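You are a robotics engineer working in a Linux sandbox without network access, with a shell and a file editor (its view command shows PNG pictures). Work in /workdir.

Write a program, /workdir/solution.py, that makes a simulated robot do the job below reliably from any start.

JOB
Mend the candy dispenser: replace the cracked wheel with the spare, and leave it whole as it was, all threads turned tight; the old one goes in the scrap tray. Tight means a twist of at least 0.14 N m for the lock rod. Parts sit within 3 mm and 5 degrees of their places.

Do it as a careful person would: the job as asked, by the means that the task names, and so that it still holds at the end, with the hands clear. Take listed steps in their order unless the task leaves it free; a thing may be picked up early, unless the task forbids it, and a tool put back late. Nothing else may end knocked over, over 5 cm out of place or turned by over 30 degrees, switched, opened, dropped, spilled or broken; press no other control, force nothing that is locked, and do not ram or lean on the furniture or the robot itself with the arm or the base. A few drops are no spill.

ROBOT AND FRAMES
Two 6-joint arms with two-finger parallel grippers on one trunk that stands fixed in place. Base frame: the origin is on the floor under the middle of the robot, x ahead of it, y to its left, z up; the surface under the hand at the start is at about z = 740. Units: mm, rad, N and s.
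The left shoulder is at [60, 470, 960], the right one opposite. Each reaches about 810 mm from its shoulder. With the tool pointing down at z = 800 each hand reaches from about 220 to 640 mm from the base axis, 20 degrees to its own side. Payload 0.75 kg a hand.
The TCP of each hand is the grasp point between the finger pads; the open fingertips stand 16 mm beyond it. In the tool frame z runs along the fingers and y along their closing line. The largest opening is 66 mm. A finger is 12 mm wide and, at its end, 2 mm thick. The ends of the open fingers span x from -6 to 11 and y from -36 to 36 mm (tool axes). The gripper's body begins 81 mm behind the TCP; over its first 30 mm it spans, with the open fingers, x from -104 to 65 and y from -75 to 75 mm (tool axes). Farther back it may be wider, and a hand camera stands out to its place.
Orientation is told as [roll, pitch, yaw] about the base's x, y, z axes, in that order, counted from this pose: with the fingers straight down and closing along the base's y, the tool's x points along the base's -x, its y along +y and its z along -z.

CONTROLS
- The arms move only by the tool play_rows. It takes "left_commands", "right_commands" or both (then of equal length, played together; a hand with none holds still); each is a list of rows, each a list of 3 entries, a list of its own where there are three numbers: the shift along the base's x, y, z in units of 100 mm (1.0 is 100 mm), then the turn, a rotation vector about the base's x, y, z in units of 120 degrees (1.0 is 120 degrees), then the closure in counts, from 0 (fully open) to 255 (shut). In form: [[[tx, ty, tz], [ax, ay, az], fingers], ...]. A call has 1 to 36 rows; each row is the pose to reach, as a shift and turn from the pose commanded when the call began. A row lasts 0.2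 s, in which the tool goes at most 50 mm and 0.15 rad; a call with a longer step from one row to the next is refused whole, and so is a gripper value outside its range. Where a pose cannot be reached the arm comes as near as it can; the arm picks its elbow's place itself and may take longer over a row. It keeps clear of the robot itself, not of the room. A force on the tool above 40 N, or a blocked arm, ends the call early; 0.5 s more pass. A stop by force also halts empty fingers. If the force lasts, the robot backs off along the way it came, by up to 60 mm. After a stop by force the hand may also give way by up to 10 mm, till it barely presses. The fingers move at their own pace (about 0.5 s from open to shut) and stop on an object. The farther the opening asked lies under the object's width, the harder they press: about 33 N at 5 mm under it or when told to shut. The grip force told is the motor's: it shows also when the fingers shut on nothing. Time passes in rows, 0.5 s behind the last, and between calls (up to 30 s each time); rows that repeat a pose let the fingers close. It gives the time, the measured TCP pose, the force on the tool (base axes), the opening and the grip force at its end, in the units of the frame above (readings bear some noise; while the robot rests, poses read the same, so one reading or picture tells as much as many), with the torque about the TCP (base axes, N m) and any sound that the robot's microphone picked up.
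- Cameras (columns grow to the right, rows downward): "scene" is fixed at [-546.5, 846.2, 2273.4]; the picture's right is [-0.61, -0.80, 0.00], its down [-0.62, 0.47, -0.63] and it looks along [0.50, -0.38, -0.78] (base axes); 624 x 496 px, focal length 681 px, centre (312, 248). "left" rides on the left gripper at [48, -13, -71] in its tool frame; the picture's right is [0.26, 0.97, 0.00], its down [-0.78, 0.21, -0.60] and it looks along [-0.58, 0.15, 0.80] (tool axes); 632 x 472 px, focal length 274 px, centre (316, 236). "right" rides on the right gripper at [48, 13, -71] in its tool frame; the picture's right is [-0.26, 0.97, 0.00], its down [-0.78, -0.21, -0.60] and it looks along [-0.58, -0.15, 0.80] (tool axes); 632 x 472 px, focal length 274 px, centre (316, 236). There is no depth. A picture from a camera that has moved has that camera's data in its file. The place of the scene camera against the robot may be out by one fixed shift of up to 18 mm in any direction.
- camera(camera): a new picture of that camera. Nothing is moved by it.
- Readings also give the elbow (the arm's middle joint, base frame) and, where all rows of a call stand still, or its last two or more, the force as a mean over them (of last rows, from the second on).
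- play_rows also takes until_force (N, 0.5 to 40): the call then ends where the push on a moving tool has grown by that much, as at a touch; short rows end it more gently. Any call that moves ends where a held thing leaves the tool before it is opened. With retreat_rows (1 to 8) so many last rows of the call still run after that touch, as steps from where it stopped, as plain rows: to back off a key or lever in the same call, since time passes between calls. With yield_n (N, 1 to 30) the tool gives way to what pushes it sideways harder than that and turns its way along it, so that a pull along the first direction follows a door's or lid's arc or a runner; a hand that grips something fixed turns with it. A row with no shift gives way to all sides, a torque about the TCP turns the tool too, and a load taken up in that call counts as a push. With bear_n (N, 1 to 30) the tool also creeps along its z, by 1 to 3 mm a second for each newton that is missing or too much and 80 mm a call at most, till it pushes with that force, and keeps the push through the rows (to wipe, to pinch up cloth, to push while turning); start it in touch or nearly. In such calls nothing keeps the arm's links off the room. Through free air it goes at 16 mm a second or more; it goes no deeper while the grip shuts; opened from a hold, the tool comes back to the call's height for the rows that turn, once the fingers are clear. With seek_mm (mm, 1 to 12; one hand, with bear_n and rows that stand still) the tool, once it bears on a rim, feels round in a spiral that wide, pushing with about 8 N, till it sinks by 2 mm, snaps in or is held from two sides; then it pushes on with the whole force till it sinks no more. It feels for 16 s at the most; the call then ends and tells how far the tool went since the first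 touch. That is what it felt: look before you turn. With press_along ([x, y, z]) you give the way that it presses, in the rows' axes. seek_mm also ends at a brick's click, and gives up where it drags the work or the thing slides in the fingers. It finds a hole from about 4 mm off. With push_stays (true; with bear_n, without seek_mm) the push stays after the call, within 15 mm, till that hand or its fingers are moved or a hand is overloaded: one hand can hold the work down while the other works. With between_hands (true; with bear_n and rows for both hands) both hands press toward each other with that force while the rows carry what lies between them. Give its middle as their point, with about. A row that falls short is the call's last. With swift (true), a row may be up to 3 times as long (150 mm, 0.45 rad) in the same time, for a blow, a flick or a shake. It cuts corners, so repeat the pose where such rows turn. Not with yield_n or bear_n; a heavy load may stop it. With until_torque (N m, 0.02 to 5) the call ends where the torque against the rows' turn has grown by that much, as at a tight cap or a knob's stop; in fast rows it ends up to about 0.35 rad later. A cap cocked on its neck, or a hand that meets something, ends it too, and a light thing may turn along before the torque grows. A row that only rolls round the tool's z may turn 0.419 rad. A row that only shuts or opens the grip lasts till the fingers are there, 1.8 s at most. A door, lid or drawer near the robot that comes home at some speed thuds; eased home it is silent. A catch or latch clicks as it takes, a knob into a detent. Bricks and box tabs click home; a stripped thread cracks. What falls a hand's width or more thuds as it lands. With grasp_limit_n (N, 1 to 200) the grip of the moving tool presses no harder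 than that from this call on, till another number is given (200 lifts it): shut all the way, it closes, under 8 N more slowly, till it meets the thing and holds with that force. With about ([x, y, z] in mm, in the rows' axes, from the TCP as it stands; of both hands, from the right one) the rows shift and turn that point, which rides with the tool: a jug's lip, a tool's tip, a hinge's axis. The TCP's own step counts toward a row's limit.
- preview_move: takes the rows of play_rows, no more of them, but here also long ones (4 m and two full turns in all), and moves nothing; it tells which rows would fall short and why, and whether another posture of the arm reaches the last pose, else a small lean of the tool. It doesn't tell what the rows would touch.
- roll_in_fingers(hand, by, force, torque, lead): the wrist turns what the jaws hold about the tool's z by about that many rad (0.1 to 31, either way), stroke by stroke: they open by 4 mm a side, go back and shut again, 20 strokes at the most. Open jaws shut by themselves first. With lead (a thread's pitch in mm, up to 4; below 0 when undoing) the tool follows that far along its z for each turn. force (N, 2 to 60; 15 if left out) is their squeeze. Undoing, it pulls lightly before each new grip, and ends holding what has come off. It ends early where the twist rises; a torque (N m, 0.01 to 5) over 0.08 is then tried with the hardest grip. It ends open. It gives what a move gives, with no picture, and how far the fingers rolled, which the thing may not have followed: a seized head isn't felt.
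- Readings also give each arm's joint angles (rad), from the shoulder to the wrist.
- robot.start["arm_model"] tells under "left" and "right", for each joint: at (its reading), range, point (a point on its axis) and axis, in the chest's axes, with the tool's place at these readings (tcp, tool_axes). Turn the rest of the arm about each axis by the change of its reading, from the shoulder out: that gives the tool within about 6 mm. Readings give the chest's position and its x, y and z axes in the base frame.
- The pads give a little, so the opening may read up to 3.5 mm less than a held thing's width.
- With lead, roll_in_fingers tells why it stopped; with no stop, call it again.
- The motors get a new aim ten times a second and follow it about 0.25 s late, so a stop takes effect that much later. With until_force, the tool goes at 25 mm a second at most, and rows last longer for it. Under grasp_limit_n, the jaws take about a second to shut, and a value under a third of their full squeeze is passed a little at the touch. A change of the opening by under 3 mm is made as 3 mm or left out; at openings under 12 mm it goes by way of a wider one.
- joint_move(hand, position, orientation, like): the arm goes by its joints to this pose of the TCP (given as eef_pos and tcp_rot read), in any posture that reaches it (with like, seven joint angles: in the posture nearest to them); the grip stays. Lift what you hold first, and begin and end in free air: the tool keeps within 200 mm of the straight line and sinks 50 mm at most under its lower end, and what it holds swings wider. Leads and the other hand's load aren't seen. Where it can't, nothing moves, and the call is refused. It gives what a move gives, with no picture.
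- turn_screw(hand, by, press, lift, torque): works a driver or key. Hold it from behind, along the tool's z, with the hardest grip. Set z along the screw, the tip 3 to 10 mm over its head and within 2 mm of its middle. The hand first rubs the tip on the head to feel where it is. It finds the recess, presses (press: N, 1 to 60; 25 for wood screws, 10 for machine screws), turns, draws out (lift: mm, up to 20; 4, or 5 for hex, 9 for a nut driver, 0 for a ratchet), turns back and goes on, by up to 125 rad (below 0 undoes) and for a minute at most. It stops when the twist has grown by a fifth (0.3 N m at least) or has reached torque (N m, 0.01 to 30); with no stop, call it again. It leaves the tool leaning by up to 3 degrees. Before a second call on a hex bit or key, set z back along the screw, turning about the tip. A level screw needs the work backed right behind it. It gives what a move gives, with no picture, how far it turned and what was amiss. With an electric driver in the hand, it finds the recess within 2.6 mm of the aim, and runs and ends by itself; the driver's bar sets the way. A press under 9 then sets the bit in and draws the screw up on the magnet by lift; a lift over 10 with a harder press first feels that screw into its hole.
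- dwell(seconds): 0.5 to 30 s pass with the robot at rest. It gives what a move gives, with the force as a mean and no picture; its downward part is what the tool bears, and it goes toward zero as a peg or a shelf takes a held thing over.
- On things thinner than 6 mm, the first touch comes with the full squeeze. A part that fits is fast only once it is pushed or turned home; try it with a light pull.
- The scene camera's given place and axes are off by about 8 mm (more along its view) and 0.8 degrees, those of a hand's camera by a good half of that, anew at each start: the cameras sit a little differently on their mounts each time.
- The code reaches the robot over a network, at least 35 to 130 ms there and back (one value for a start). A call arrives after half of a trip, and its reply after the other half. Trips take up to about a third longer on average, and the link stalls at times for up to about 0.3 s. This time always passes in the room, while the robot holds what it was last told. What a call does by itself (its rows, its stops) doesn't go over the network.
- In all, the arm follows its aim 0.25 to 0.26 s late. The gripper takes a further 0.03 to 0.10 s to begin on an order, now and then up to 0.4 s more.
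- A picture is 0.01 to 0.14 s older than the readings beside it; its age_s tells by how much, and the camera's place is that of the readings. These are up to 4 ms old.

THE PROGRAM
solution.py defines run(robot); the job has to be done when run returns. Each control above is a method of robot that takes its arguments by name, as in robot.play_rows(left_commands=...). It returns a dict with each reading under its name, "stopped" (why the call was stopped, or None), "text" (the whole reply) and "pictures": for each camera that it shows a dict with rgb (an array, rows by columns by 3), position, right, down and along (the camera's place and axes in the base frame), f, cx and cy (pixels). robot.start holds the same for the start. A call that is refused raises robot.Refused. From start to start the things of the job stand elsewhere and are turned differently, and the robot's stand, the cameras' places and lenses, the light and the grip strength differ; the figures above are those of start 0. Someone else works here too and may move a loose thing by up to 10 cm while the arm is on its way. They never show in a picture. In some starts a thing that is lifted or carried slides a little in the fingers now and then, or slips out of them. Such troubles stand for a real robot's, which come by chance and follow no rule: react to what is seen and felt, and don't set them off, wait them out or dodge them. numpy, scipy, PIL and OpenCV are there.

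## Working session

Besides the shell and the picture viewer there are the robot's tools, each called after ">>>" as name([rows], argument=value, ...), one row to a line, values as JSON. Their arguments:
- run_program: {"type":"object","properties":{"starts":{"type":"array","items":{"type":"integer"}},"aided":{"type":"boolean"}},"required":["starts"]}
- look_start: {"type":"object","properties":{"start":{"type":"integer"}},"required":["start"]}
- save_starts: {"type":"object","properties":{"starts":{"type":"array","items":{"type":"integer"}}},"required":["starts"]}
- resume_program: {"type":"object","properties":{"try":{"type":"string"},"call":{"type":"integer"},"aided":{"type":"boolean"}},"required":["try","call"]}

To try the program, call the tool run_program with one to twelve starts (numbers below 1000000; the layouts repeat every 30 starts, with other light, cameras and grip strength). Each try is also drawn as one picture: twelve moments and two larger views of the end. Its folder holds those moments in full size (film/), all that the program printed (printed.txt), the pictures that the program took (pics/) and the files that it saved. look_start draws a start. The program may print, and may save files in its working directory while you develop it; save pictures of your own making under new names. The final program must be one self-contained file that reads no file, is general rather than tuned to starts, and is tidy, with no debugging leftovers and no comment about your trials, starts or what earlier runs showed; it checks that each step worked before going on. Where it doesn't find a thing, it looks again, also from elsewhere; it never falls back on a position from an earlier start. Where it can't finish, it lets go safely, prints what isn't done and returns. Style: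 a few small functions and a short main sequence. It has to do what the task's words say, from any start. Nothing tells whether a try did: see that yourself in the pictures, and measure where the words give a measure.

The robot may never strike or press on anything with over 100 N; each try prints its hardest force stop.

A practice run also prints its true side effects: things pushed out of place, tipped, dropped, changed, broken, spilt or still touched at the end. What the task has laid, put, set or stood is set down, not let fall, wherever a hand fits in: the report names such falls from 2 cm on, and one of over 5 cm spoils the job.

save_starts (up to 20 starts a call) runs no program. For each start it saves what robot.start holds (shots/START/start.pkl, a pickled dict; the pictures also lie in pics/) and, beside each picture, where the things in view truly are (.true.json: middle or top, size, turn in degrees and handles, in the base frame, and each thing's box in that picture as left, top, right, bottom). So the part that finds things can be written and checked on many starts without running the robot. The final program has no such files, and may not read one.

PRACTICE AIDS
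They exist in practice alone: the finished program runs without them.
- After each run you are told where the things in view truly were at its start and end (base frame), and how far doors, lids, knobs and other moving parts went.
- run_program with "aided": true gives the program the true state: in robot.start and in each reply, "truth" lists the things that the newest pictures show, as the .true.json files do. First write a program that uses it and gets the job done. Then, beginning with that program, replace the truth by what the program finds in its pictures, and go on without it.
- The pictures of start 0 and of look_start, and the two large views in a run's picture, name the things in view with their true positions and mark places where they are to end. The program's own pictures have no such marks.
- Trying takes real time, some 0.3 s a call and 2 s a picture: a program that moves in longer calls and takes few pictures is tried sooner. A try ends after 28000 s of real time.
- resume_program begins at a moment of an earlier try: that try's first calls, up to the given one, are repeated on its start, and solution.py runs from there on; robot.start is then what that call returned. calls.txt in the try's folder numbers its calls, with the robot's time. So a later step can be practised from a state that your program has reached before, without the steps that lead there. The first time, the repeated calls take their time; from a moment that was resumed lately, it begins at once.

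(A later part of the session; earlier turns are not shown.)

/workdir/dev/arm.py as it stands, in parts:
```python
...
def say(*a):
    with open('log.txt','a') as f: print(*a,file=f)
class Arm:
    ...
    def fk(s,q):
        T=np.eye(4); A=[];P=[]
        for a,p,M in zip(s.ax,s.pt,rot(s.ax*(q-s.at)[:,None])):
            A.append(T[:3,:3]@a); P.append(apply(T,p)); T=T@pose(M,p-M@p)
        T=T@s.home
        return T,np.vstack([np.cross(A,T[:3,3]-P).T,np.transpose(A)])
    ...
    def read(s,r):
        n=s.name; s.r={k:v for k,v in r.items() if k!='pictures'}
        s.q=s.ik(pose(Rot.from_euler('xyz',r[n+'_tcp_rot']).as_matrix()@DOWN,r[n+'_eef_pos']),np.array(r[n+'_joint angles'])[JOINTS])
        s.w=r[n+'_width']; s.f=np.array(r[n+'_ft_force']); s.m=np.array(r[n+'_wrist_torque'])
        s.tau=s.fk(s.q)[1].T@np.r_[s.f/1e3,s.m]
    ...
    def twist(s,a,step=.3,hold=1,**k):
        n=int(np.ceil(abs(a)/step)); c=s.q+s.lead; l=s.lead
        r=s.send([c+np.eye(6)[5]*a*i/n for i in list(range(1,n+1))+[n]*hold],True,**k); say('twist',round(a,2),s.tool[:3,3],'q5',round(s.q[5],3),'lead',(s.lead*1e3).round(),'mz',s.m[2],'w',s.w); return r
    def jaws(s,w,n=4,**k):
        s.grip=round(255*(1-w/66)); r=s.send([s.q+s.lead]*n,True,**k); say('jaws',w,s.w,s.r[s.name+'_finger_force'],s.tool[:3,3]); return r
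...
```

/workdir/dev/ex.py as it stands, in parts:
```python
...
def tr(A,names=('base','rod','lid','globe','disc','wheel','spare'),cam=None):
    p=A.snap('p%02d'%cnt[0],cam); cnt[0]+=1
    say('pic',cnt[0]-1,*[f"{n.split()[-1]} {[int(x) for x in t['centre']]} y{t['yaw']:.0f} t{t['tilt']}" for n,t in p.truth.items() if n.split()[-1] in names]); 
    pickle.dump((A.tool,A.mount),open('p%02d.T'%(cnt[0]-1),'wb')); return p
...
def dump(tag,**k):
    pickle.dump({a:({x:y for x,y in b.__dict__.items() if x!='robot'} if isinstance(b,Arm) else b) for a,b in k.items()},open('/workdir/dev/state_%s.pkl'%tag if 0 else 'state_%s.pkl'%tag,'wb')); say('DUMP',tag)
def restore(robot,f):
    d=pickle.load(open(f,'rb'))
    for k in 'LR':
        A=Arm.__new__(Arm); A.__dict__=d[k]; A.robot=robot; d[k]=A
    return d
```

```bash
cd /workdir && ls && ls dev && cat dev/arm.py
```

```text
dev
pics
runs
shots
solution.py
start0
__pycache__
arm.py
cal.pkl
eng.py
ex.py
fing.pkl
fing.py
kin.py
lib0.py
lib1.py
m.png
m_left.png
m_right.png
mont.py
sc0.png
sc12.png
sc18.png
sc24.png
sc6.png
t1.py
t2.py
t3.py
t4.py
t5.py
t6.py
t7.py
t8.py
t9.py
tab.py
v0.py
zoom.py
import numpy as np, pickle
from scipy.spatial.transform import Rotation as Rot
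from eng import pose,rot,rotz,rotvec,inv,apply,DOWN
JOINTS=[0,1,3,4,5,6]
LOG=[]
np.set_printoptions(precision=2,suppress=True,linewidth=170)
def say(*a):
    with open('log.txt','a') as f: print(*a,file=f)
class Arm:
    def __init__(s,robot,name,model=None):
        s.robot=robot; s.name=name; m=(model or robot.start['arm_model'])[name]; chest=np.array([0,0,960.])
        s.at=np.array(m['at'])[JOINTS]; s.pt=np.array(m['point'])[JOINTS]+chest; s.ax=np.array(m['axis'])[JOINTS]; s.ax/=np.linalg.norm(s.ax,axis=1)[:,None]
        s.home=pose(Rot.from_matrix(np.array(m['tool_axes']).T).as_matrix(),m['tcp']+chest); s.rng=np.array(m['range'])[JOINTS]
        s.offset=np.zeros(6); s.rub=np.array([1.6,16,5.5,0,3,0])*1e-3; s.P=np.diag(np.radians([.01,.6,.8,2,2,3])**2); s.lastobs=None; s.lead=np.zeros(6); s.grip=0
        s.read(robot.start)
    def fk(s,q):
        T=np.eye(4); A=[];P=[]
        for a,p,M in zip(s.ax,s.pt,rot(s.ax*(q-s.at)[:,None])):
            A.append(T[:3,:3]@a); P.append(apply(T,p)); T=T@pose(M,p-M@p)
        T=T@s.home
        return T,np.vstack([np.cross(A,T[:3,3]-P).T,np.transpose(A)])
    def ik(s,G,q):
        for i in range(40):
            T,J=s.fk(q); e=np.r_[G[:3,3]-T[:3,3],rotvec(G[:3,:3]@T[:3,:3].T)]
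            if np.abs(e).max()<1e-5: return q
            q=q+np.clip(np.linalg.solve(J,e),-.3,.3)
        raise RuntimeError('out of reach')
    def read(s,r):
        n=s.name; s.r={k:v for k,v in r.items() if k!='pictures'}
        s.q=s.ik(pose(Rot.from_euler('xyz',r[n+'_tcp_rot']).as_matrix()@DOWN,r[n+'_eef_pos']),np.array(r[n+'_joint angles'])[JOINTS])
        s.w=r[n+'_width']; s.f=np.array(r[n+'_ft_force']); s.m=np.array(r[n+'_wrist_torque'])
        s.tau=s.fk(s.q)[1].T@np.r_[s.f/1e3,s.m]
    @property
    def band(s):
        r=np.linalg.norm((s.fk(s.q)[0][:3,3]-s.pt[1])[:2]); return s.rub*[1,(r+200)/520,1,1,1,1]
    def learn(s,X,z,tag):
        T,J=s.fk(s.q+s.offset); W=T@X; Jp=J[:3]+np.cross(J[3:].T,W[:3,3]-T[:3,3]).T
        H=np.vstack([Jp[2],J[3:5]]); e=np.array([z-W[2,3],W[1,2],-W[0,2]]); sd=[.8,.004,.004]
        if s.lastobs and s.lastobs[0]==tag:
            T0,J0=s.fk(s.lastobs[1]+s.offset); W0=T0@s.lastobs[2]; Jq=J0[:3]+np.cross(J0[3:].T,W0[:3,3]-T0[:3,3]).T
            H=np.vstack([H,(Jp-Jq)[:2]]); e=np.r_[e,(W0-W)[:2,3]]; sd+=[.8,.8]
        s.P=s.P+np.diag(np.radians([0,.05,.05,.1,.1,.02])**2)
        K=s.P@H.T@inv(H@s.P@H.T+np.diag(np.square(sd))); s.offset=s.offset+K@e; s.P=s.P-K@H@s.P; s.lastobs=(tag,s.q,X)
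        say('learn',e,np.degrees(s.offset)); return s.tool@X
    @property
    def tool(s): return s.fk(s.q+s.offset)[0]
    def send(s,cmds,pressed=False,**k):
        T0=s.C; q0=s.q; l0=s.lead; rows=[]; sag=s.ik(s.C,s.q)-s.q-s.lead
        for c in cmds:
            T=s.fk(c+sag)[0]; rows.append([list((T[:3,3]-T0[:3,3])/100),list(rotvec(T[:3,:3]@T0[:3,:3].T)/np.radians(120)),int(s.grip)])
        if max(np.linalg.norm(r[1]) for r in rows)<.009/np.radians(120): rows=[[r[0],[0,0,0],r[2]] for r in rows]
        r=s.robot.play_rows(**{s.name+'_commands':rows},**k); s.read(r)
        s.C=pose(rot(np.array(rows[-1][1])*np.radians(120))@T0[:3,:3],T[:3,3]); lead=cmds[-1]-s.q
        LOG.append(dict(name=s.name,q0=q0,l0=l0,cmd=cmds[-1],q=s.q,tau=s.tau,t=r['clock'],f=s.f))
        s.lead=lead if pressed else np.clip(lead,-s.band,s.band)
        if r['stopped']: say('STOPPED',r['stopped'])
        return r
    def move(s,G,speed=40,hold=2,pressed=False,**k):
        T=s.tool; d=G[:3,3]-T[:3,3]; v=rotvec(G[:3,:3]@T[:3,:3].T)
        if np.linalg.norm(v)<.012: v=v*0
        n=max(np.linalg.norm(d)/speed,np.linalg.norm(v)/.11); N=int(np.ceil(n))
        fr=list(np.arange(1,N)/N)+([1-.4/N,1-.12/N] if n>.25 else [])+[1]
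        q=s.q; lead=s.lead; cmds=[]; ref=q
        for a in fr:
            q=s.ik(pose(rot(v*a)@T[:3,:3],T[:3,3]+a*d),q+s.offset)-s.offset
            mv=np.abs(q-ref)>np.array([.5,1.5,1,1,1.5,1])*1e-3; lead=np.where(mv,np.sign(q-ref)*s.band,np.clip(lead,-s.band,s.band)); ref=np.where(mv,q,ref)
            if not cmds: cmds.append(s.q+lead)
            cmds.append(q+lead)
        q0=s.q; l0=s.lead; r=s.send(cmds+cmds[-1:]*hold,pressed,**k)
        if not pressed: s.lead=np.where(np.abs(s.q-q0)>1.5e-3,lead,s.lead)
        if not pressed and n<2 and np.linalg.norm(d)<80:
            flip=(lead*l0<0)&(np.abs(s.q-q0)>3e-3); s.rub=s.rub+flip*np.array([0,.25,.12,0,0,0])*np.sign(lead)*(q-s.q)
        s.err=s.q-q; E=s.tool; s.miss=np.r_[E[:3,3]-G[:3,3],np.degrees(rotvec(E[:3,:3]@G[:3,:3].T))]
        say(s.name,'move',G[:3,3],'miss',s.miss,'qerr',(s.err*1e3).round(1),'f',s.f,'w',s.w,(s.rub[1:3]*1e3).round(1))
        return r
    def jump(s,G):
        r=s.robot.joint_move(hand=s.name,position=list(G[:3,3]),orientation=list(Rot.from_matrix(G[:3,:3]@DOWN).as_euler('xyz'))); s.read(r); s.C=G; s.lead=np.zeros(6); say('jump',s.tool[:3,3],r['stopped'])
    def twist(s,a,step=.3,hold=1,**k):
        n=int(np.ceil(abs(a)/step)); c=s.q+s.lead; l=s.lead
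        r=s.send([c+np.eye(6)[5]*a*i/n for i in list(range(1,n+1))+[n]*hold],True,**k); say('twist',round(a,2),s.tool[:3,3],'q5',round(s.q[5],3),'lead',(s.lead*1e3).round(),'mz',s.m[2],'w',s.w); return r
    def jaws(s,w,n=4,**k):
        s.grip=round(255*(1-w/66)); r=s.send([s.q+s.lead]*n,True,**k); say('jaws',w,s.w,s.r[s.name+'_finger_force'],s.tool[:3,3]); return r
    def snap(s,tag,cam=None):
        r=s.robot.camera(camera=cam or s.name)
        pickle.dump(dict(r=r,last=s.r),open(tag+'.pkl','wb'))
        import eng; return eng.load(tag+'.pkl')
```

```bash
cd /workdir && cat dev/eng.py && cat dev/ex.py && cat solution.py
```

```text
import numpy as np, cv2, pickle, json
from scipy.spatial.transform import Rotation as Rot
from scipy.ndimage import map_coordinates
from v0 import draw, save, truth
DOWN=np.diag([-1.,1.,-1.])
def pose(R=None,p=(0,0,0)):
    T=np.eye(4); T[:3,3]=p
    if R is not None: T[:3,:3]=R
    return T
def rot(v): return Rot.from_rotvec(v).as_matrix()
def rotz(a): return rot([0,0,a])
def rotvec(R): return Rot.from_matrix(R).as_rotvec()
inv=np.linalg.inv
def apply(T,P): return np.asarray(P)@T[:3,:3].T+T[:3,3]
def sample(g,u): return map_coordinates(g,[u[...,1],u[...,0]],order=1,mode='nearest')
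class Pic:
    def __init__(s,p):
        s.rgb=p['rgb']; s.T=pose(Rot.from_matrix(np.array([p['right'],p['down'],p['along']]).T).as_matrix(),p['position'])
        s.f=p['f']; s.c=np.array([p['cx'],p['cy']])-.5
        a=cv2.GaussianBlur(s.rgb.astype(np.float32),(0,0),.8); s.a=a; r,g,b=a.transpose(2,0,1)
        s.ch={'lum':a.mean(2),'max':a.max(2),'red':r-g,'blue':b-r,'white':b}
        s.free=np.ones(r.shape,np.uint8)
    def px(s,q): return q[...,:2]/np.maximum(q[...,2:],1)*s.f+s.c
def load(f):
    d=pickle.load(open(f,'rb')); (n,p),=d['r']['pictures'].items(); v=Pic(p); v.name=n; v.last=l=d['last']; v.truth={t['name']:t for t in d['r'].get('truth',[]) if 'centre' in t}
    if n!='scene': v.tool=pose(Rot.from_euler('xyz',l[n+'_tcp_rot']).as_matrix()@DOWN,l[n+'_eef_pos']); v.w=l[n+'_width']; v.q=np.array(l[n+'_joint angles'])[[0,1,3,4,5,6]]
    return v
# a curve: (P, T, channel, sign); sign>0: channel higher to the left of T seen from +z (inside of a ring)
def ring(r,z,ch,sign,n=60,at=(0,0),corners=0,keep=None):
    a=(np.arange(n)+.5)*2*np.pi/n; b=a
    if corners:
        k=2*np.pi/corners; b=(np.floor(a/k)+.5)*k; r=r*np.cos(k/2)/np.cos(a-b)
    P=np.c_[at[0]+r*np.cos(a),at[1]+r*np.sin(a),z+0*a]; T=np.c_[-np.sin(b),np.cos(b),0*a]
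    return dict(P=P,T=T,ch=ch,sign=sign,keep=keep)
def hidden(P,eye,solids):
    h=np.zeros(len(P),bool); d=eye-P
    for r,z0,z1 in solids:
        t0=np.maximum((z0-P[:,2])/d[:,2],0); t1=(z1-P[:,2])/d[:,2]
        t=np.clip(-(P[:,:2]*d[:,:2]).sum(1)/((d[:,:2]**2).sum(1)+1e-9),t0,np.maximum(t1,t0))
        rr=np.linalg.norm(P[:,:2]+t[:,None]*d[:,:2],axis=1)
        h|=(t1>.003)&((rr<r+1) if r>0 else (np.linalg.norm(P[:,:2]+t1[:,None]*d[:,:2],axis=1)>-r-1))
    return h
def visible(pic,T,c,solids):
    eye=inv(T)[:3,3]; P=c['P']; ok=~hidden(P,eye,solids)
    if c.get('keep'):
        out=np.c_[c['T'][:,1],-c['T'][:,0]]; f=(out*(eye-P)[:,:2]).sum(1)>0; ok&=f if c['keep']=='near' else ~f
    u=pic.px(apply(T,P)); h,w=pic.free.shape
    ok&=(u[:,0]>3)&(u[:,1]>3)&(u[:,0]<w-4)&(u[:,1]<h-4); ok&=sample(pic.free,u)>.5
    return ok
def un(pic,T,P,D):
    u=pic.px(apply(T,P)); t=pic.px(apply(T,P+.05*D))-u; t/=np.linalg.norm(t,axis=1)[:,None]+1e-12
    return u,np.c_[t[:,1],-t[:,0]]
def step(pic,c,q,n,h=.8):
    if c['ch']=='any': return np.sqrt(sum((sample(pic.a[...,k],q+h*n)-sample(pic.a[...,k],q-h*n))**2 for k in range(3))/3)
    g=pic.ch[c['ch']]; d=sample(g,q+h*n)-sample(g,q-h*n)
    return d*c['sign'] if c['sign'] else np.abs(d)
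def match(pic,T,curves,solids,reach):
    out=[]
    for k,c in enumerate(curves):
        idx=np.flatnonzero(visible(pic,T,c,solids)); u,n=un(pic,T,c['P'][idx],c['T'][idx])
        d=np.arange(-reach,reach+.01,.5); pr=step(pic,c,u[:,None]+d[:,None]*n[:,None],n[:,None])
        peak=(pr[:,1:-1]>=pr[:,:-2])&(pr[:,1:-1]>pr[:,2:]); sc=pr[:,1:-1]*peak*np.exp(-.5*(d[1:-1]/reach)**2)
        i=sc.argmax(1)+1 if len(idx) else np.zeros(0,int); j=np.arange(len(i)); a,b,e=pr[j,i-1],pr[j,i],pr[j,i+1]
        off=d[i]+.25*np.clip((a-e)/np.minimum(a-2*b+e,-1e-6),-1,1); ok=sc[j,i-1]>3
        out.append((idx[ok],(u+off[:,None]*n)[ok],np.minimum(b[ok]/15,1),len(idx)))
    return out
def nudge(T,x): return T@pose(rot(x[3:]),x[:3])
def fit(pic,T0,curves,solids=(),reaches=(20,12,8,5,3,2,2),sig=(20,20,20,.1,.1,.3)):
    x=np.zeros(6); sig=np.array(sig,float)
    for reach in reaches:
        m=match(pic,nudge(T0,x),curves,solids,reach)
        P=np.vstack([c['P'][a[0]] for c,a in zip(curves,m)]); D=np.vstack([c['T'][a[0]] for c,a in zip(curves,m)]); E=np.vstack([a[1] for a in m]); W=np.concatenate([a[2] for a in m])
        for k in range(4):
            u,n=un(pic,nudge(T0,x),P,D); r=((u-E)*n).sum(1)
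            J=np.array([((pic.px(apply(nudge(T0,x+1e-4*e),P))-u)*n).sum(1)/1e-4 for e in np.eye(6)]).T
            s=reach/4; w=W/(1+(r/s)**2)/(2*s)**2
            H=(J.T*w)@J+np.diag(sig**-2); x=x-np.linalg.solve(H,J.T@(w*r)+x/sig**2)
    return nudge(T0,x),dict(m=m,r=r,share=(np.abs(r)<1).sum()/max(1,sum(a[3] for a in m)),sd=np.sqrt(np.diag(inv(H))))
def show(pic,T,curves,solids=(),im=None,k=1,col=(0,255,255)):
    im=cv2.resize(pic.rgb,None,fx=k,fy=k,interpolation=cv2.INTER_CUBIC) if im is None else im
    for c in curves: draw(im,pic.px(apply(T,c['P'][visible(pic,T,c,solids)])),col,k)
    return im
FL=np.array([[[14.69,15.1,-14],[9.05,3.87,13]],[[6,0,17.1],[-1,0,17.1]],[[-2.89,.33,13],[-19.89,4.96,-35]]])
def fingers(w):
    C=[]
    for sg in(1,-1):
        for (a,b),n in zip(FL,(25,10,25)):
            p=a+np.linspace(0,1,n)[:,None]*(b-a); p[:,1]=sg*(p[:,1]+w/2); t=(b-a)*[1,sg,1]
            C.append(dict(P=p,T=np.tile(t/np.linalg.norm(t),(n,1))*sg,ch='max',sign=-1))
    return C
def mask_fingers(pic,mount,w):
    poly=np.array([[-2.,0,17.5],[8.5,0,17.5],[8.5,2.5,17.5],[19,25,-36],[24,25,-66],[-28,25,-66],[-28,7.5,-60],[20,5,-36],[24,7,-66]])
    for sg in (1,-1):
        p=(poly+[0,w/2,0])*[1,sg,1]; h=cv2.convexHull(pic.px(apply(inv(mount),p)).clip(-3000,3000).astype(np.int32))
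        cv2.fillConvexPoly(pic.free,h,0); cv2.polylines(pic.free,[h],True,0,7)
th,M,N=pickle.load(open('/workdir/dev/fing.pkl','rb'))
def mount_of(s,side):
    m=M[2*s+(side=='right')]; return pose(rot(m[3:])@N[side][1],N[side][0]+m[:3])
def bundle(pics,Ts,model,th,free,iters=3):
    th=dict(th)
    for it in range(iters):
        H=np.eye(len(free))*1e-2; g=np.zeros(len(free)); R=[]
        cs,so=model(th); ds=[model({**th,k:th[k]+1e-3})[0] for k in free]
        for i,p in enumerate(pics):
            Ts[i],info=fit(p,Ts[i],cs,so,(4,3,2,2) if it<2 else (2,2)); T=Ts[i]; m=info['m']
            get=lambda cs,k='P':np.vstack([c[k][a[0]] for c,a in zip(cs,m)])
            P=get(cs); u,n=un(p,T,P,get(cs,'T')); r=((u-np.vstack([a[1] for a in m]))*n).sum(1); w=np.concatenate([a[2] for a in m])/(1+(r/.7)**2); R.append(r)
            A=np.array([((p.px(apply(nudge(T,1e-4*e),P))-u)*n).sum(1)/1e-4 for e in np.eye(6)]).T; B=np.array([((p.px(apply(T,get(d)))-u)*n).sum(1)/1e-3 for d in ds]).T
            Ai=inv((A.T*w)@A+np.diag([0,0,0,1,1,10.])); BA=(B.T*w)@A; H+=(B.T*w)@B-BA@Ai@BA.T; g+=B.T@(w*r)-BA@Ai@A.T@(w*r)
        for k,d in zip(free,np.linalg.solve(H,g)): th[k]-=d
    print({k:f'{th[k]:.2f}+-{s*.4:.2f}' for k,s in zip(free,np.sqrt(np.diag(inv(H))))},'med',np.median(np.abs(np.concatenate(R))).round(2))
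    return th
from arm import *
import eng
from eng import *
LID=([ring(55,178,'red',1,120,keep='near'),ring(55,180.2,'red',1,120,keep='far'),ring(16.7,200,'red',-1,48,corners=8,keep='near'),ring(16.7,215,'red',-1,48,corners=8,keep='far')],[])
WHEEL=([ring(39,7,'white',1,90,keep='far'),ring(12,22,'lum',1,40),ring(3.45,22,'lum',-1,20)]+[ring(9.1,7,'white',-1,30,at=25.5*np.array([np.cos(a),np.sin(a)])) for a in np.radians([0,120,240])],[(12,7,22)])
cnt=[0]
def yaw_of(T): return np.arctan2(T[1,0],T[0,0])
def hand(p,yaw,lean=0): return pose(rotz(yaw)@rot([0,-lean,0])@DOWN,p)
def tr(A,names=('base','rod','lid','globe','disc','wheel','spare'),cam=None):
    p=A.snap('p%02d'%cnt[0],cam); cnt[0]+=1
    say('pic',cnt[0]-1,*[f"{n.split()[-1]} {[int(x) for x in t['centre']]} y{t['yaw']:.0f} t{t['tilt']}" for n,t in p.truth.items() if n.split()[-1] in names]); 
    pickle.dump((A.tool,A.mount),open('p%02d.T'%(cnt[0]-1),'wb')); return p
def see(A,W,model,tag,first=False):
    p=tr(A,()); mask_fingers(p,A.mount,A.w); T=inv(A.tool@A.mount)@W
    if first: T,_=fit(p,T,model[0][:2],model[1],(35,25,15,8),sig=(20,20,20,.01,.01,.01))
    T,info=fit(p,T,*model,(12,8,5,3,2,2)); W=A.learn(A.mount@T,740,tag); say('see',tag,W[:3,3],np.degrees(rotvec(W[:3,:3])),round(info['share'],2)); return W
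def dump(tag,**k):
    pickle.dump({a:({x:y for x,y in b.__dict__.items() if x!='robot'} if isinstance(b,Arm) else b) for a,b in k.items()},open('/workdir/dev/state_%s.pkl'%tag if 0 else 'state_%s.pkl'%tag,'wb')); say('DUMP',tag)
def restore(robot,f):
    d=pickle.load(open(f,'rb'))
    for k in 'LR':
        A=Arm.__new__(Arm); A.__dict__=d[k]; A.robot=robot; d[k]=A
    return d
import sys; sys.path.insert(0,'/workdir/dev')
from ex import *
def run(robot):
    L=Arm(robot,'left'); R=Arm(robot,'right'); L.mount=mount_of(0,'left'); R.mount=mount_of(0,'right')
    R.jump(hand([330,-330,1050],0))
    W=pose(rotz(np.radians(-29)),[302,212,740]); az=np.arctan2(212-470,302-60)
    L.jump(hand([270,250,1050],az)); W=see(L,W,LID,'lid',True)
    y=yaw_of(W)+np.pi/8; y+=np.round((az-y)/(np.pi/4))*np.pi/4-np.pi/2
    for z in (280,255,245):
        L.move(hand(apply(W,[0,0,z]),y)); W=see(L,W,LID,'lid')
    L.jaws(44)
    for z in (235,228,222):
        L.move(hand(apply(W,[0,0,z]),y),speed=8)
    dump('a',L=L,R=R,W=W,y=y)
    for i in range(7):
        L.jaws(0,3); L.twist(-.15,.05); L.twist(-np.pi+.15); L.jaws(44,3); tr(L,('base','rod','lid','globe')); L.twist(np.pi,.4)
        dump('b%d'%i,L=L,R=R,W=W,y=y)
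```

View /workdir/start0/pics/000_scene.png

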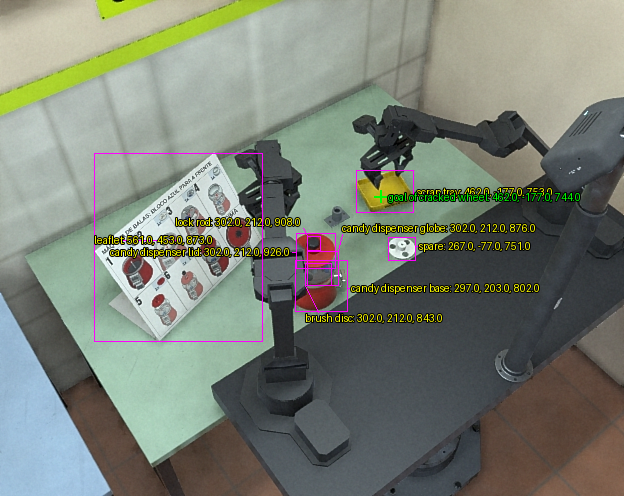

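View /workdir/start0/pics/000_left.png

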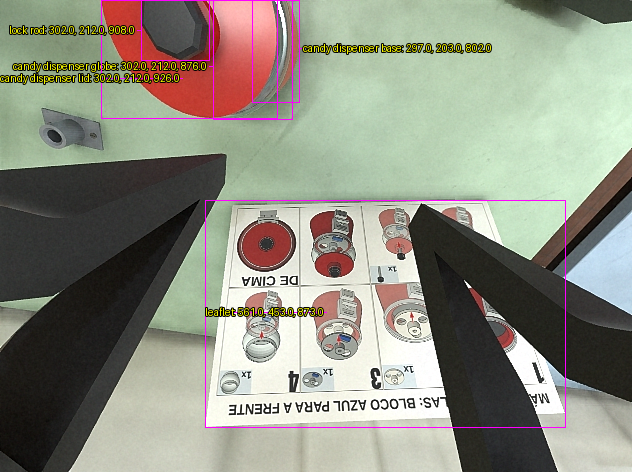

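```bash
cd /workdir && cat shots/0/pics/*left.true.json | head -c 4000; ls shots/0 shots/0/pics; cat dev/v0.py dev/zoom.py dev/mont.py; cat runs/011_start0/log.txt | head -50
```

```text
{"time_s": 0.0, "things": [{"name": "candy dispenser base", "centre": [297.0, 203.0, 802.0], "size": [132.0, 153.0, 124.0], "yaw": -29.0, "tilt": 0, "foot_top_z": [740.0, 864.0], "box": [252, 0, 299, 102]}, {"name": "spare", "centre": [267.0, -77.0, 751.0], "size": [78.0, 78.0, 22.0], "yaw": 164.0, "tilt": 0, "foot_top_z": [740.0, 762.0]}, {"name": "brush disc", "centre": [302.0, 212.0, 843.0], "size": [92.0, 92.0, 18.0], "yaw": -29.0, "tilt": 0, "foot_top_z": [834.0, 852.0]}, {"name": "candy dispenser globe", "centre": [302.0, 212.0, 876.0], "size": [126.0, 126.0, 84.0], "yaw": -29.0, "tilt": 0, "foot_top_z": [834.0, 918.0], "box": [213, 0, 292, 119]}, {"name": "candy dispenser lid", "centre": [302.0, 212.0, 926.0], "size": [110.0, 110.0, 28.0], "yaw": -29.0, "tilt": 0, "foot_top_z": [912.0, 940.0], "box": [101, 0, 277, 118]}, {"name": "lock rod", "centre": [302.0, 212.0, 908.0], "size": [34.0, 34.0, 100.0], "yaw": -29.0, "tilt": 0, "foot_top_z": [858.0, 958.0], "box": [141, 0, 209, 60]}, {"name": "cracked wheel", "centre": [302.0, 212.0, 821.0], "size": [78.0, 78.0, 22.0], "yaw": -29.0, "tilt": 0, "foot_top_z": [810.0, 832.0]}, {"name": "scrap tray", "top": [462.0, -177.0, 744.0], "size": [128.0, 108.0], "yaw": -106.0}, {"name": "leaflet", "centre": [561.0, 453.0, 873.0], "size": [420.0, 193.0, 265.0], "yaw": -74.0, "tilt": 0, "foot_top_z": [740.0, 1005.0], "box": [205, 200, 565, 427]}, {"name": "scrap tray", "centre": [462.0, -177.0, 753.0], "size": [140.0, 120.0, 26.0], "yaw": -106.0, "tilt": 0, "foot_top_z": [740.0, 766.0]}]}shots/0:
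pics
start.pkl

shots/0/pics:
000_left.json
000_left.png
000_left.true.json
000_right.json
000_right.png
000_right.true.json
000_scene.json
000_scene.png
000_scene.true.json
import pickle,numpy as np,cv2,json
from scipy.spatial.transform import Rotation as Rot
class View:
    def __init__(s,p):
        s.rgb=p['rgb']; s.o=np.array(p['position'],float); s.R=np.array([p['right'],p['down'],p['along']],float).T
        s.R=Rot.from_matrix(s.R).as_matrix()
        s.f=p['f']; s.c=np.array([p['cx'],p['cy']])-0.5
    def proj(s,P):
        q=(np.asarray(P)-s.o)@s.R; return q[...,:2]/q[...,2:]*s.f+s.c
    def ray(s,uv):
        uv=np.asarray(uv,float); return np.concatenate([(uv-s.c)/s.f,np.ones(uv.shape[:-1]+(1,))],-1)@s.R.T
    def plane(s,uv,z):
        d=s.ray(uv); return s.o+d*((z-s.o[2])/d[...,2:])
def load(f):
    d=pickle.load(open(f,'rb')); (n,p),=d['r']['pictures'].items(); v=View(p); v.name=n; v.last=d['last']; v.truth={t['name']:t for t in d['r'].get('truth',[]) if 'centre' in t}; return v
def circ(c,r,n=120):
    a=np.linspace(0,2*np.pi,n,endpoint=False); return np.array(c)+r*np.c_[np.cos(a),np.sin(a),0*a]
def draw(im,uv,col=(0,255,255),k=1):
    for p in uv:
        if np.all(np.abs(p)<3000): cv2.circle(im,(int((p[0]+.5)*k*16-8),int((p[1]+.5)*k*16-8)),12,col,-1,cv2.LINE_AA,4)
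def save(f,ims,cols=2):
    ims=list(ims)
    while len(ims)%cols: ims.append(np.zeros_like(ims[0]))
    cv2.imwrite(f,np.vstack([np.hstack(ims[i:i+cols]) for i in range(0,len(ims),cols)])[...,::-1])
def truth(s):
    T={}
    for c in ('scene','left','right'):
        for x in json.load(open(f'/workdir/shots/{s}/pics/000_{c}.true.json'))['things']:
            if 'centre' in x: T[x['name']]=x
    return T
import sys
from v0 import *
# usage: zoom.py cols size gamma file,x,y,w ...
cols,size,gam=int(sys.argv[1]),int(sys.argv[2]),float(sys.argv[3]); ims=[]
for a in sys.argv[4:]:
    f,x,y,w=a.split(','); x,y,w=int(x),int(y),int(w)
    im=load(f).rgb if f.endswith('pkl') else cv2.imread(f)[...,::-1]
    im=(255*(im/255.)**gam).astype(np.uint8); im=cv2.copyMakeBorder(im,300,300,300,300,cv2.BORDER_CONSTANT)
    ims.append(cv2.resize(im[300+y-w//2:300+y+w//2,300+x-w//2:300+x+w//2],(size,size),interpolation=cv2.INTER_CUBIC))
save('m.png',ims,cols)
import sys,pickle,numpy as np
from PIL import Image,ImageDraw
def load(f):
    if f.endswith('.pkl'):
        d=pickle.load(open(f,'rb')); return Image.fromarray(list(d['r']['pictures'].values())[0]['rgb'])
    return Image.open(f).convert('RGB')
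out,cols,sc=sys.argv[1],int(sys.argv[2]),float(sys.argv[3]); fs=sys.argv[4:]
w,h=int(632*sc),int(472*sc)
W=Image.new('RGB',(w*cols,h*((len(fs)+cols-1)//cols)))
for i,f in enumerate(fs):
    im=load(f).resize((w,h),Image.LANCZOS); ImageDraw.Draw(im).text((3,3),f.split('/')[-1],fill=(255,255,0)); W.paste(im,(w*(i%cols),h*(i//cols)))
W.save(out)
jump [ 331.5 -328.5 1041.1] None
jump [ 272.9  249.4 1042.2] None
pic 0
learn [-2.28  0.03  0.05] [ 0.   -0.07 -0.09  0.69  3.27 -0.04]
see lid [290.13 210.15 740.66] [ -0.02  -0.05 -30.65] 1.0
left move [ 289.92  210.33 1020.66] miss [-3.29  0.97  0.96 -0.03 -0.23 -0.2 ] qerr [  6.8 -11.8  10.4  -2.7  -1.6   3.7] f [-7.   9.4 -5.8] w 65.9 [16.   5.5]
pic 1
learn [-0.82  0.   -0.01  1.15 -0.71] [-0.    0.03 -0.11  0.48  3.06 -0.54]
see lid [291.41 210.81 740.37] [ -0.03   0.19 -31.28] 1.0
left move [292.23 210.7  995.37] miss [ 1.24 -0.54 -0.02 -0.22 -0.28 -0.29] qerr [-1.   0.1 -0.  -1.1 -6.1 -5.9] f [-0.4  0.1  3.5] w 65.9 [16.   5.5]
pic 2
learn [-0.13  0.   -0.   -0.04  0.08] [-0.    0.05 -0.12  0.41  3.   -0.58]
see lid [292.17 210.69 740.08] [ -0.04   0.11 -31.5 ] 0.99
left move [292.66 210.75 985.08] miss [ 0.38 -0.23  0.42 -0.16 -0.34 -0.34] qerr [-0.3  1.6 -3.4 -0.2  2.8  0. ] f [ 1.5 -1.6  5.9] w 65.9 [16.   5.5]
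pic 3
learn [-0.12  0.   -0.    0.24  0.27] [-0.    0.06 -0.13  0.35  2.96 -0.6 ]
see lid [292.48 210.49 740.09] [ -0.06   0.1  -31.43] 0.97
jaws 44 44.1 0.0 [293.4  210.44 984.9 ]
left move [292.95 210.63 975.09] miss [-0.42  0.71 -0.48  0.04 -0.27 -0.36] qerr [-0.3 -0.8  2.7 -0.3  0.1 -0. ] f [ 1.4 -0.3  4.8] w 44.1 [16.   5.5]
left move [292.93 210.63 968.09] miss [-0.69 -0.28  0.82 -0.03 -0.18 -0.36] qerr [ 0.9 -1.5 -1.   2.   2.7  0.4] f [ 2.2 -0.9  5.6] w 44.1 [16.   5.5]
left move [292.92 210.62 962.09] miss [-0.47 -0.77  0.11 -0.02 -0.18 -0.35] qerr [ 2.5  0.7 -1.3 -0.1  0.6  2.7] f [ 1.  -1.7  6.2] w 44.1 [16.   5.5]
DUMP a
jaws 0 30.6 33.3 [292.57 209.97 962.  ]
twist -0.15 [292.83 210.32 961.7 ] q5 -1.744 lead [  2.  17.   3.  -3.  -0. -56.] mz 0.77 w 30.8
twist -2.99 [291.87 210.17 961.61] q5 -3.054 lead [   -3.    18.     2.     1.    -1. -1739.] mz 0.18 w 29.6
jaws 44 43.5 0.1 [292.27 209.76 961.69]
pic 4 base [282, 216, 802] y-63 t0 globe [291, 221, 876] y-62 t0 lid [291, 221, 926] y-61 t0 rod [292, 220, 908] y-63 t0
twist 3.14 [294.3  213.09 961.4 ] q5 0.058 lead [    8.    20.    -1.     2.     0. -1709.] mz -0.13 w 43.3
DUMP b0
jaws 0 0.0 25.9 [292.41 211.59 961.01]
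twist -0.15 [291.6  210.79 960.91] q5 -0.076 lead [    4.    20.    -3.   -10.     3. -1724.] mz 0.01 w 0.0
twist -2.99 [295.24 213.83 960.31] q5 -3.056 lead [    6.    18.    -2.    11.     2. -1736.] mz 0.01 w 0.0
jaws 44 43.5 0.1 [295.66 214.05 960.77]
pic 5 base [281, 204, 811] y-70 t13 globe [281, 194, 885] y-69 t13 lid [273, 186, 934] y-69 t13 rod [275, 190, 916] y-70 t13
twist 3.14 [292.73 210.62 958.78] q5 0.064 lead [    2.    16.    -5.    -3.    11. -1715.] mz 0.02 w 44.3
DUMP b1
jaws 0 31.7 32.7 [294.63 212.22 958.78]
twist -0.15 [295.21 213.4  958.6 ] q5 -0.07 lead [    8.    16.    -5.     5.     9. -1731.] mz 0.2 w 31.0
STOPPED stopped in row 8 (left hand): the held thing left the tool; the commanded pose is now the measured one
twist -2.99 [299.05 213.44 960.79] q5 -2.226 lead [    8.    16.     2.    20.    11. -2567.] mz 0.07 w 0.0
jaws 44 43.3 0.0 [302.41 216.1  961.47]
pic 6 base [291, 199, 806] y-109 t5 globe [295, 192, 880] y-110 t5 lid [292, 189, 930] y-118 t5 rod [294, 190, 912] y-109 t5
twist 3.14 [290.21 208.91 963.04] q5 0.875 lead [    8.     1.    27.   -29.   -40. -2526.] mz -0.24 w 44.1
DUMP b2
jaws 0 10.1 33.0 [290.8  207.59 963.67]
STOPPED stopped in row 4 (left hand): the held thing left the tool; the commanded pose is now the measured one
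twist -0.15 [289.34 205.94 963.87] q5 0.743 lead [    2.     2.    30.   -33.   -35. -2544.] mz -0.08 w 0.0
twist -2.99 [293.53 211.05 963.92] q5 -2.19 lead [  -17.    10.    20.    37.   -26. -2602.] mz -0.01 w 0.0
jaws 44 43.3 0.0 [294.03 209.95 969.31]
pic 7 base [297, 194, 810] y-110 t9 globe [310, 178, 883] y-111 t9 lid [311, 171, 932] y-119 t9 rod [310, 175, 914] y-110 t9
```

```bash
cd /workdir && cut -c1-150 runs/011_start0/calls.txt | head -22; ls runs/011_start0 | head -30
```

```text
1 2.2 s joint_move
2 3.4 s joint_move
3 3.5 s camera
4 8.3 s play_rows
5 8.4 s camera
6 10.2 s play_rows
7 10.3 s camera
8 12.1 s play_rows
9 12.2 s camera
10 13.8 s play_rows
11 15.8 s play_rows
12 17.6 s play_rows
13 19.3 s play_rows
14 20.7 s play_rows
15 22.1 s play_rows
16 24.2 s play_rows
17 25.6 s play_rows
18 25.6 s camera
19 28.0 s play_rows
20 29.4 s play_rows
21 30.8 s play_rows
22 33.5 s play_rows
calls.txt
film
film.png
log.txt
p00.T
p00.pkl
p01.T
p01.pkl
p02.T
p02.pkl
p03.T
p03.pkl
p04.T
p04.pkl
p05.T
p05.pkl
p06.T
p06.pkl
p07.T
p07.pkl
p08.T
p08.pkl
p09.T
p09.pkl
p10.T
p10.pkl
pics
printed.txt
solution.py
state_a.pkl
```

```bash
cd /workdir && python - <<'E'
import re
s=open('dev/arm.py').read()
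s=s.replace("""        if r['stopped']: say('STOPPED',r['stopped'])
""","""        if r['stopped']:
            say('STOPPED',r['stopped']); s.C=s.fk(s.q)[0]; s.lead=np.zeros(6)
        if 'sound' in r['text'] or 'short' in r['text']: say('TEXT',[l for l in r['text'].split('\\n') if 'sound' in l or 'short' in l])
""")
open('dev/arm.py','w').write(s)
E
cat > solution.py <<'E'
import sys; sys.path.insert(0,'/workdir/dev')
from ex import *
def run(robot):
    d=restore(robot,'/workdir/runs/011_start0/state_a.pkl'); L,R,W,y=d['L'],d['R'],d['W'],d['y']
    for i in range(9):
        L.jaws(0,3); r=L.twist(.06,.03); L.twist(.06,.03); r=L.twist(np.pi-.12); 
        if i==0: say(r['text'])
        L.jaws(44,3); tr(L,('base','rod','lid','globe')); L.twist(-np.pi,.4)
        dump('b%d'%i,L=L,R=R,W=W,y=y)
E
```

```text
(no output)
```

>>> resume_program(try="011_start0", call=13, aided=true)

```text
start 0: the program ran to its end; ended at 114 s after 63 calls; force stops 0; side effects: none; picture: runs/012_start0/film.png
truly, at the start (base frame, mm): candy dispenser base middle [297.0, 203.0, 802.0], turned -29.0 degrees; spare middle [267.0, -77.0, 751.0], turned 164.0 degrees; brush disc middle [302.0, 212.0, 843.0], turned -29.0 degrees; candy dispenser globe middle [302.0, 212.0, 876.0], turned -29.0 degrees; candy dispenser lid middle [302.0, 212.0, 926.0], turned -29.0 degrees; lock rod middle [302.0, 212.0, 908.0], turned -29.0 degrees; cracked wheel middle [302.0, 212.0, 821.0], turned -29.0 degrees; scrap tray top [462.0, -177.0, 744.0], turned -106.0 degrees; leaflet middle [561.0, 453.0, 873.0], turned -74.0 degrees; scrap tray middle [462.0, -177.0, 753.0], turned -106.0 degrees
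truly, at the end (base frame, mm): candy dispenser base middle [297.0, 203.0, 802.0], turned -29.0 degrees; spare middle [267.0, -77.0, 751.0], turned 164.0 degrees; brush disc middle [302.0, 212.0, 843.0], turned -29.0 degrees; candy dispenser globe middle [302.0, 212.0, 876.0], turned -29.0 degrees; candy dispenser lid middle [302.0, 212.0, 926.0], turned -29.0 degrees; lock rod middle [302.0, 212.0, 912.0], turned 148.0 degrees; scrap tray top [462.0, -177.0, 744.0], turned -106.0 degrees; scrap tray middle [462.0, -177.0, 753.0], turned -106.0 degrees; leaflet middle [561.0, 453.0, 873.0], turned -74.0 degrees
```

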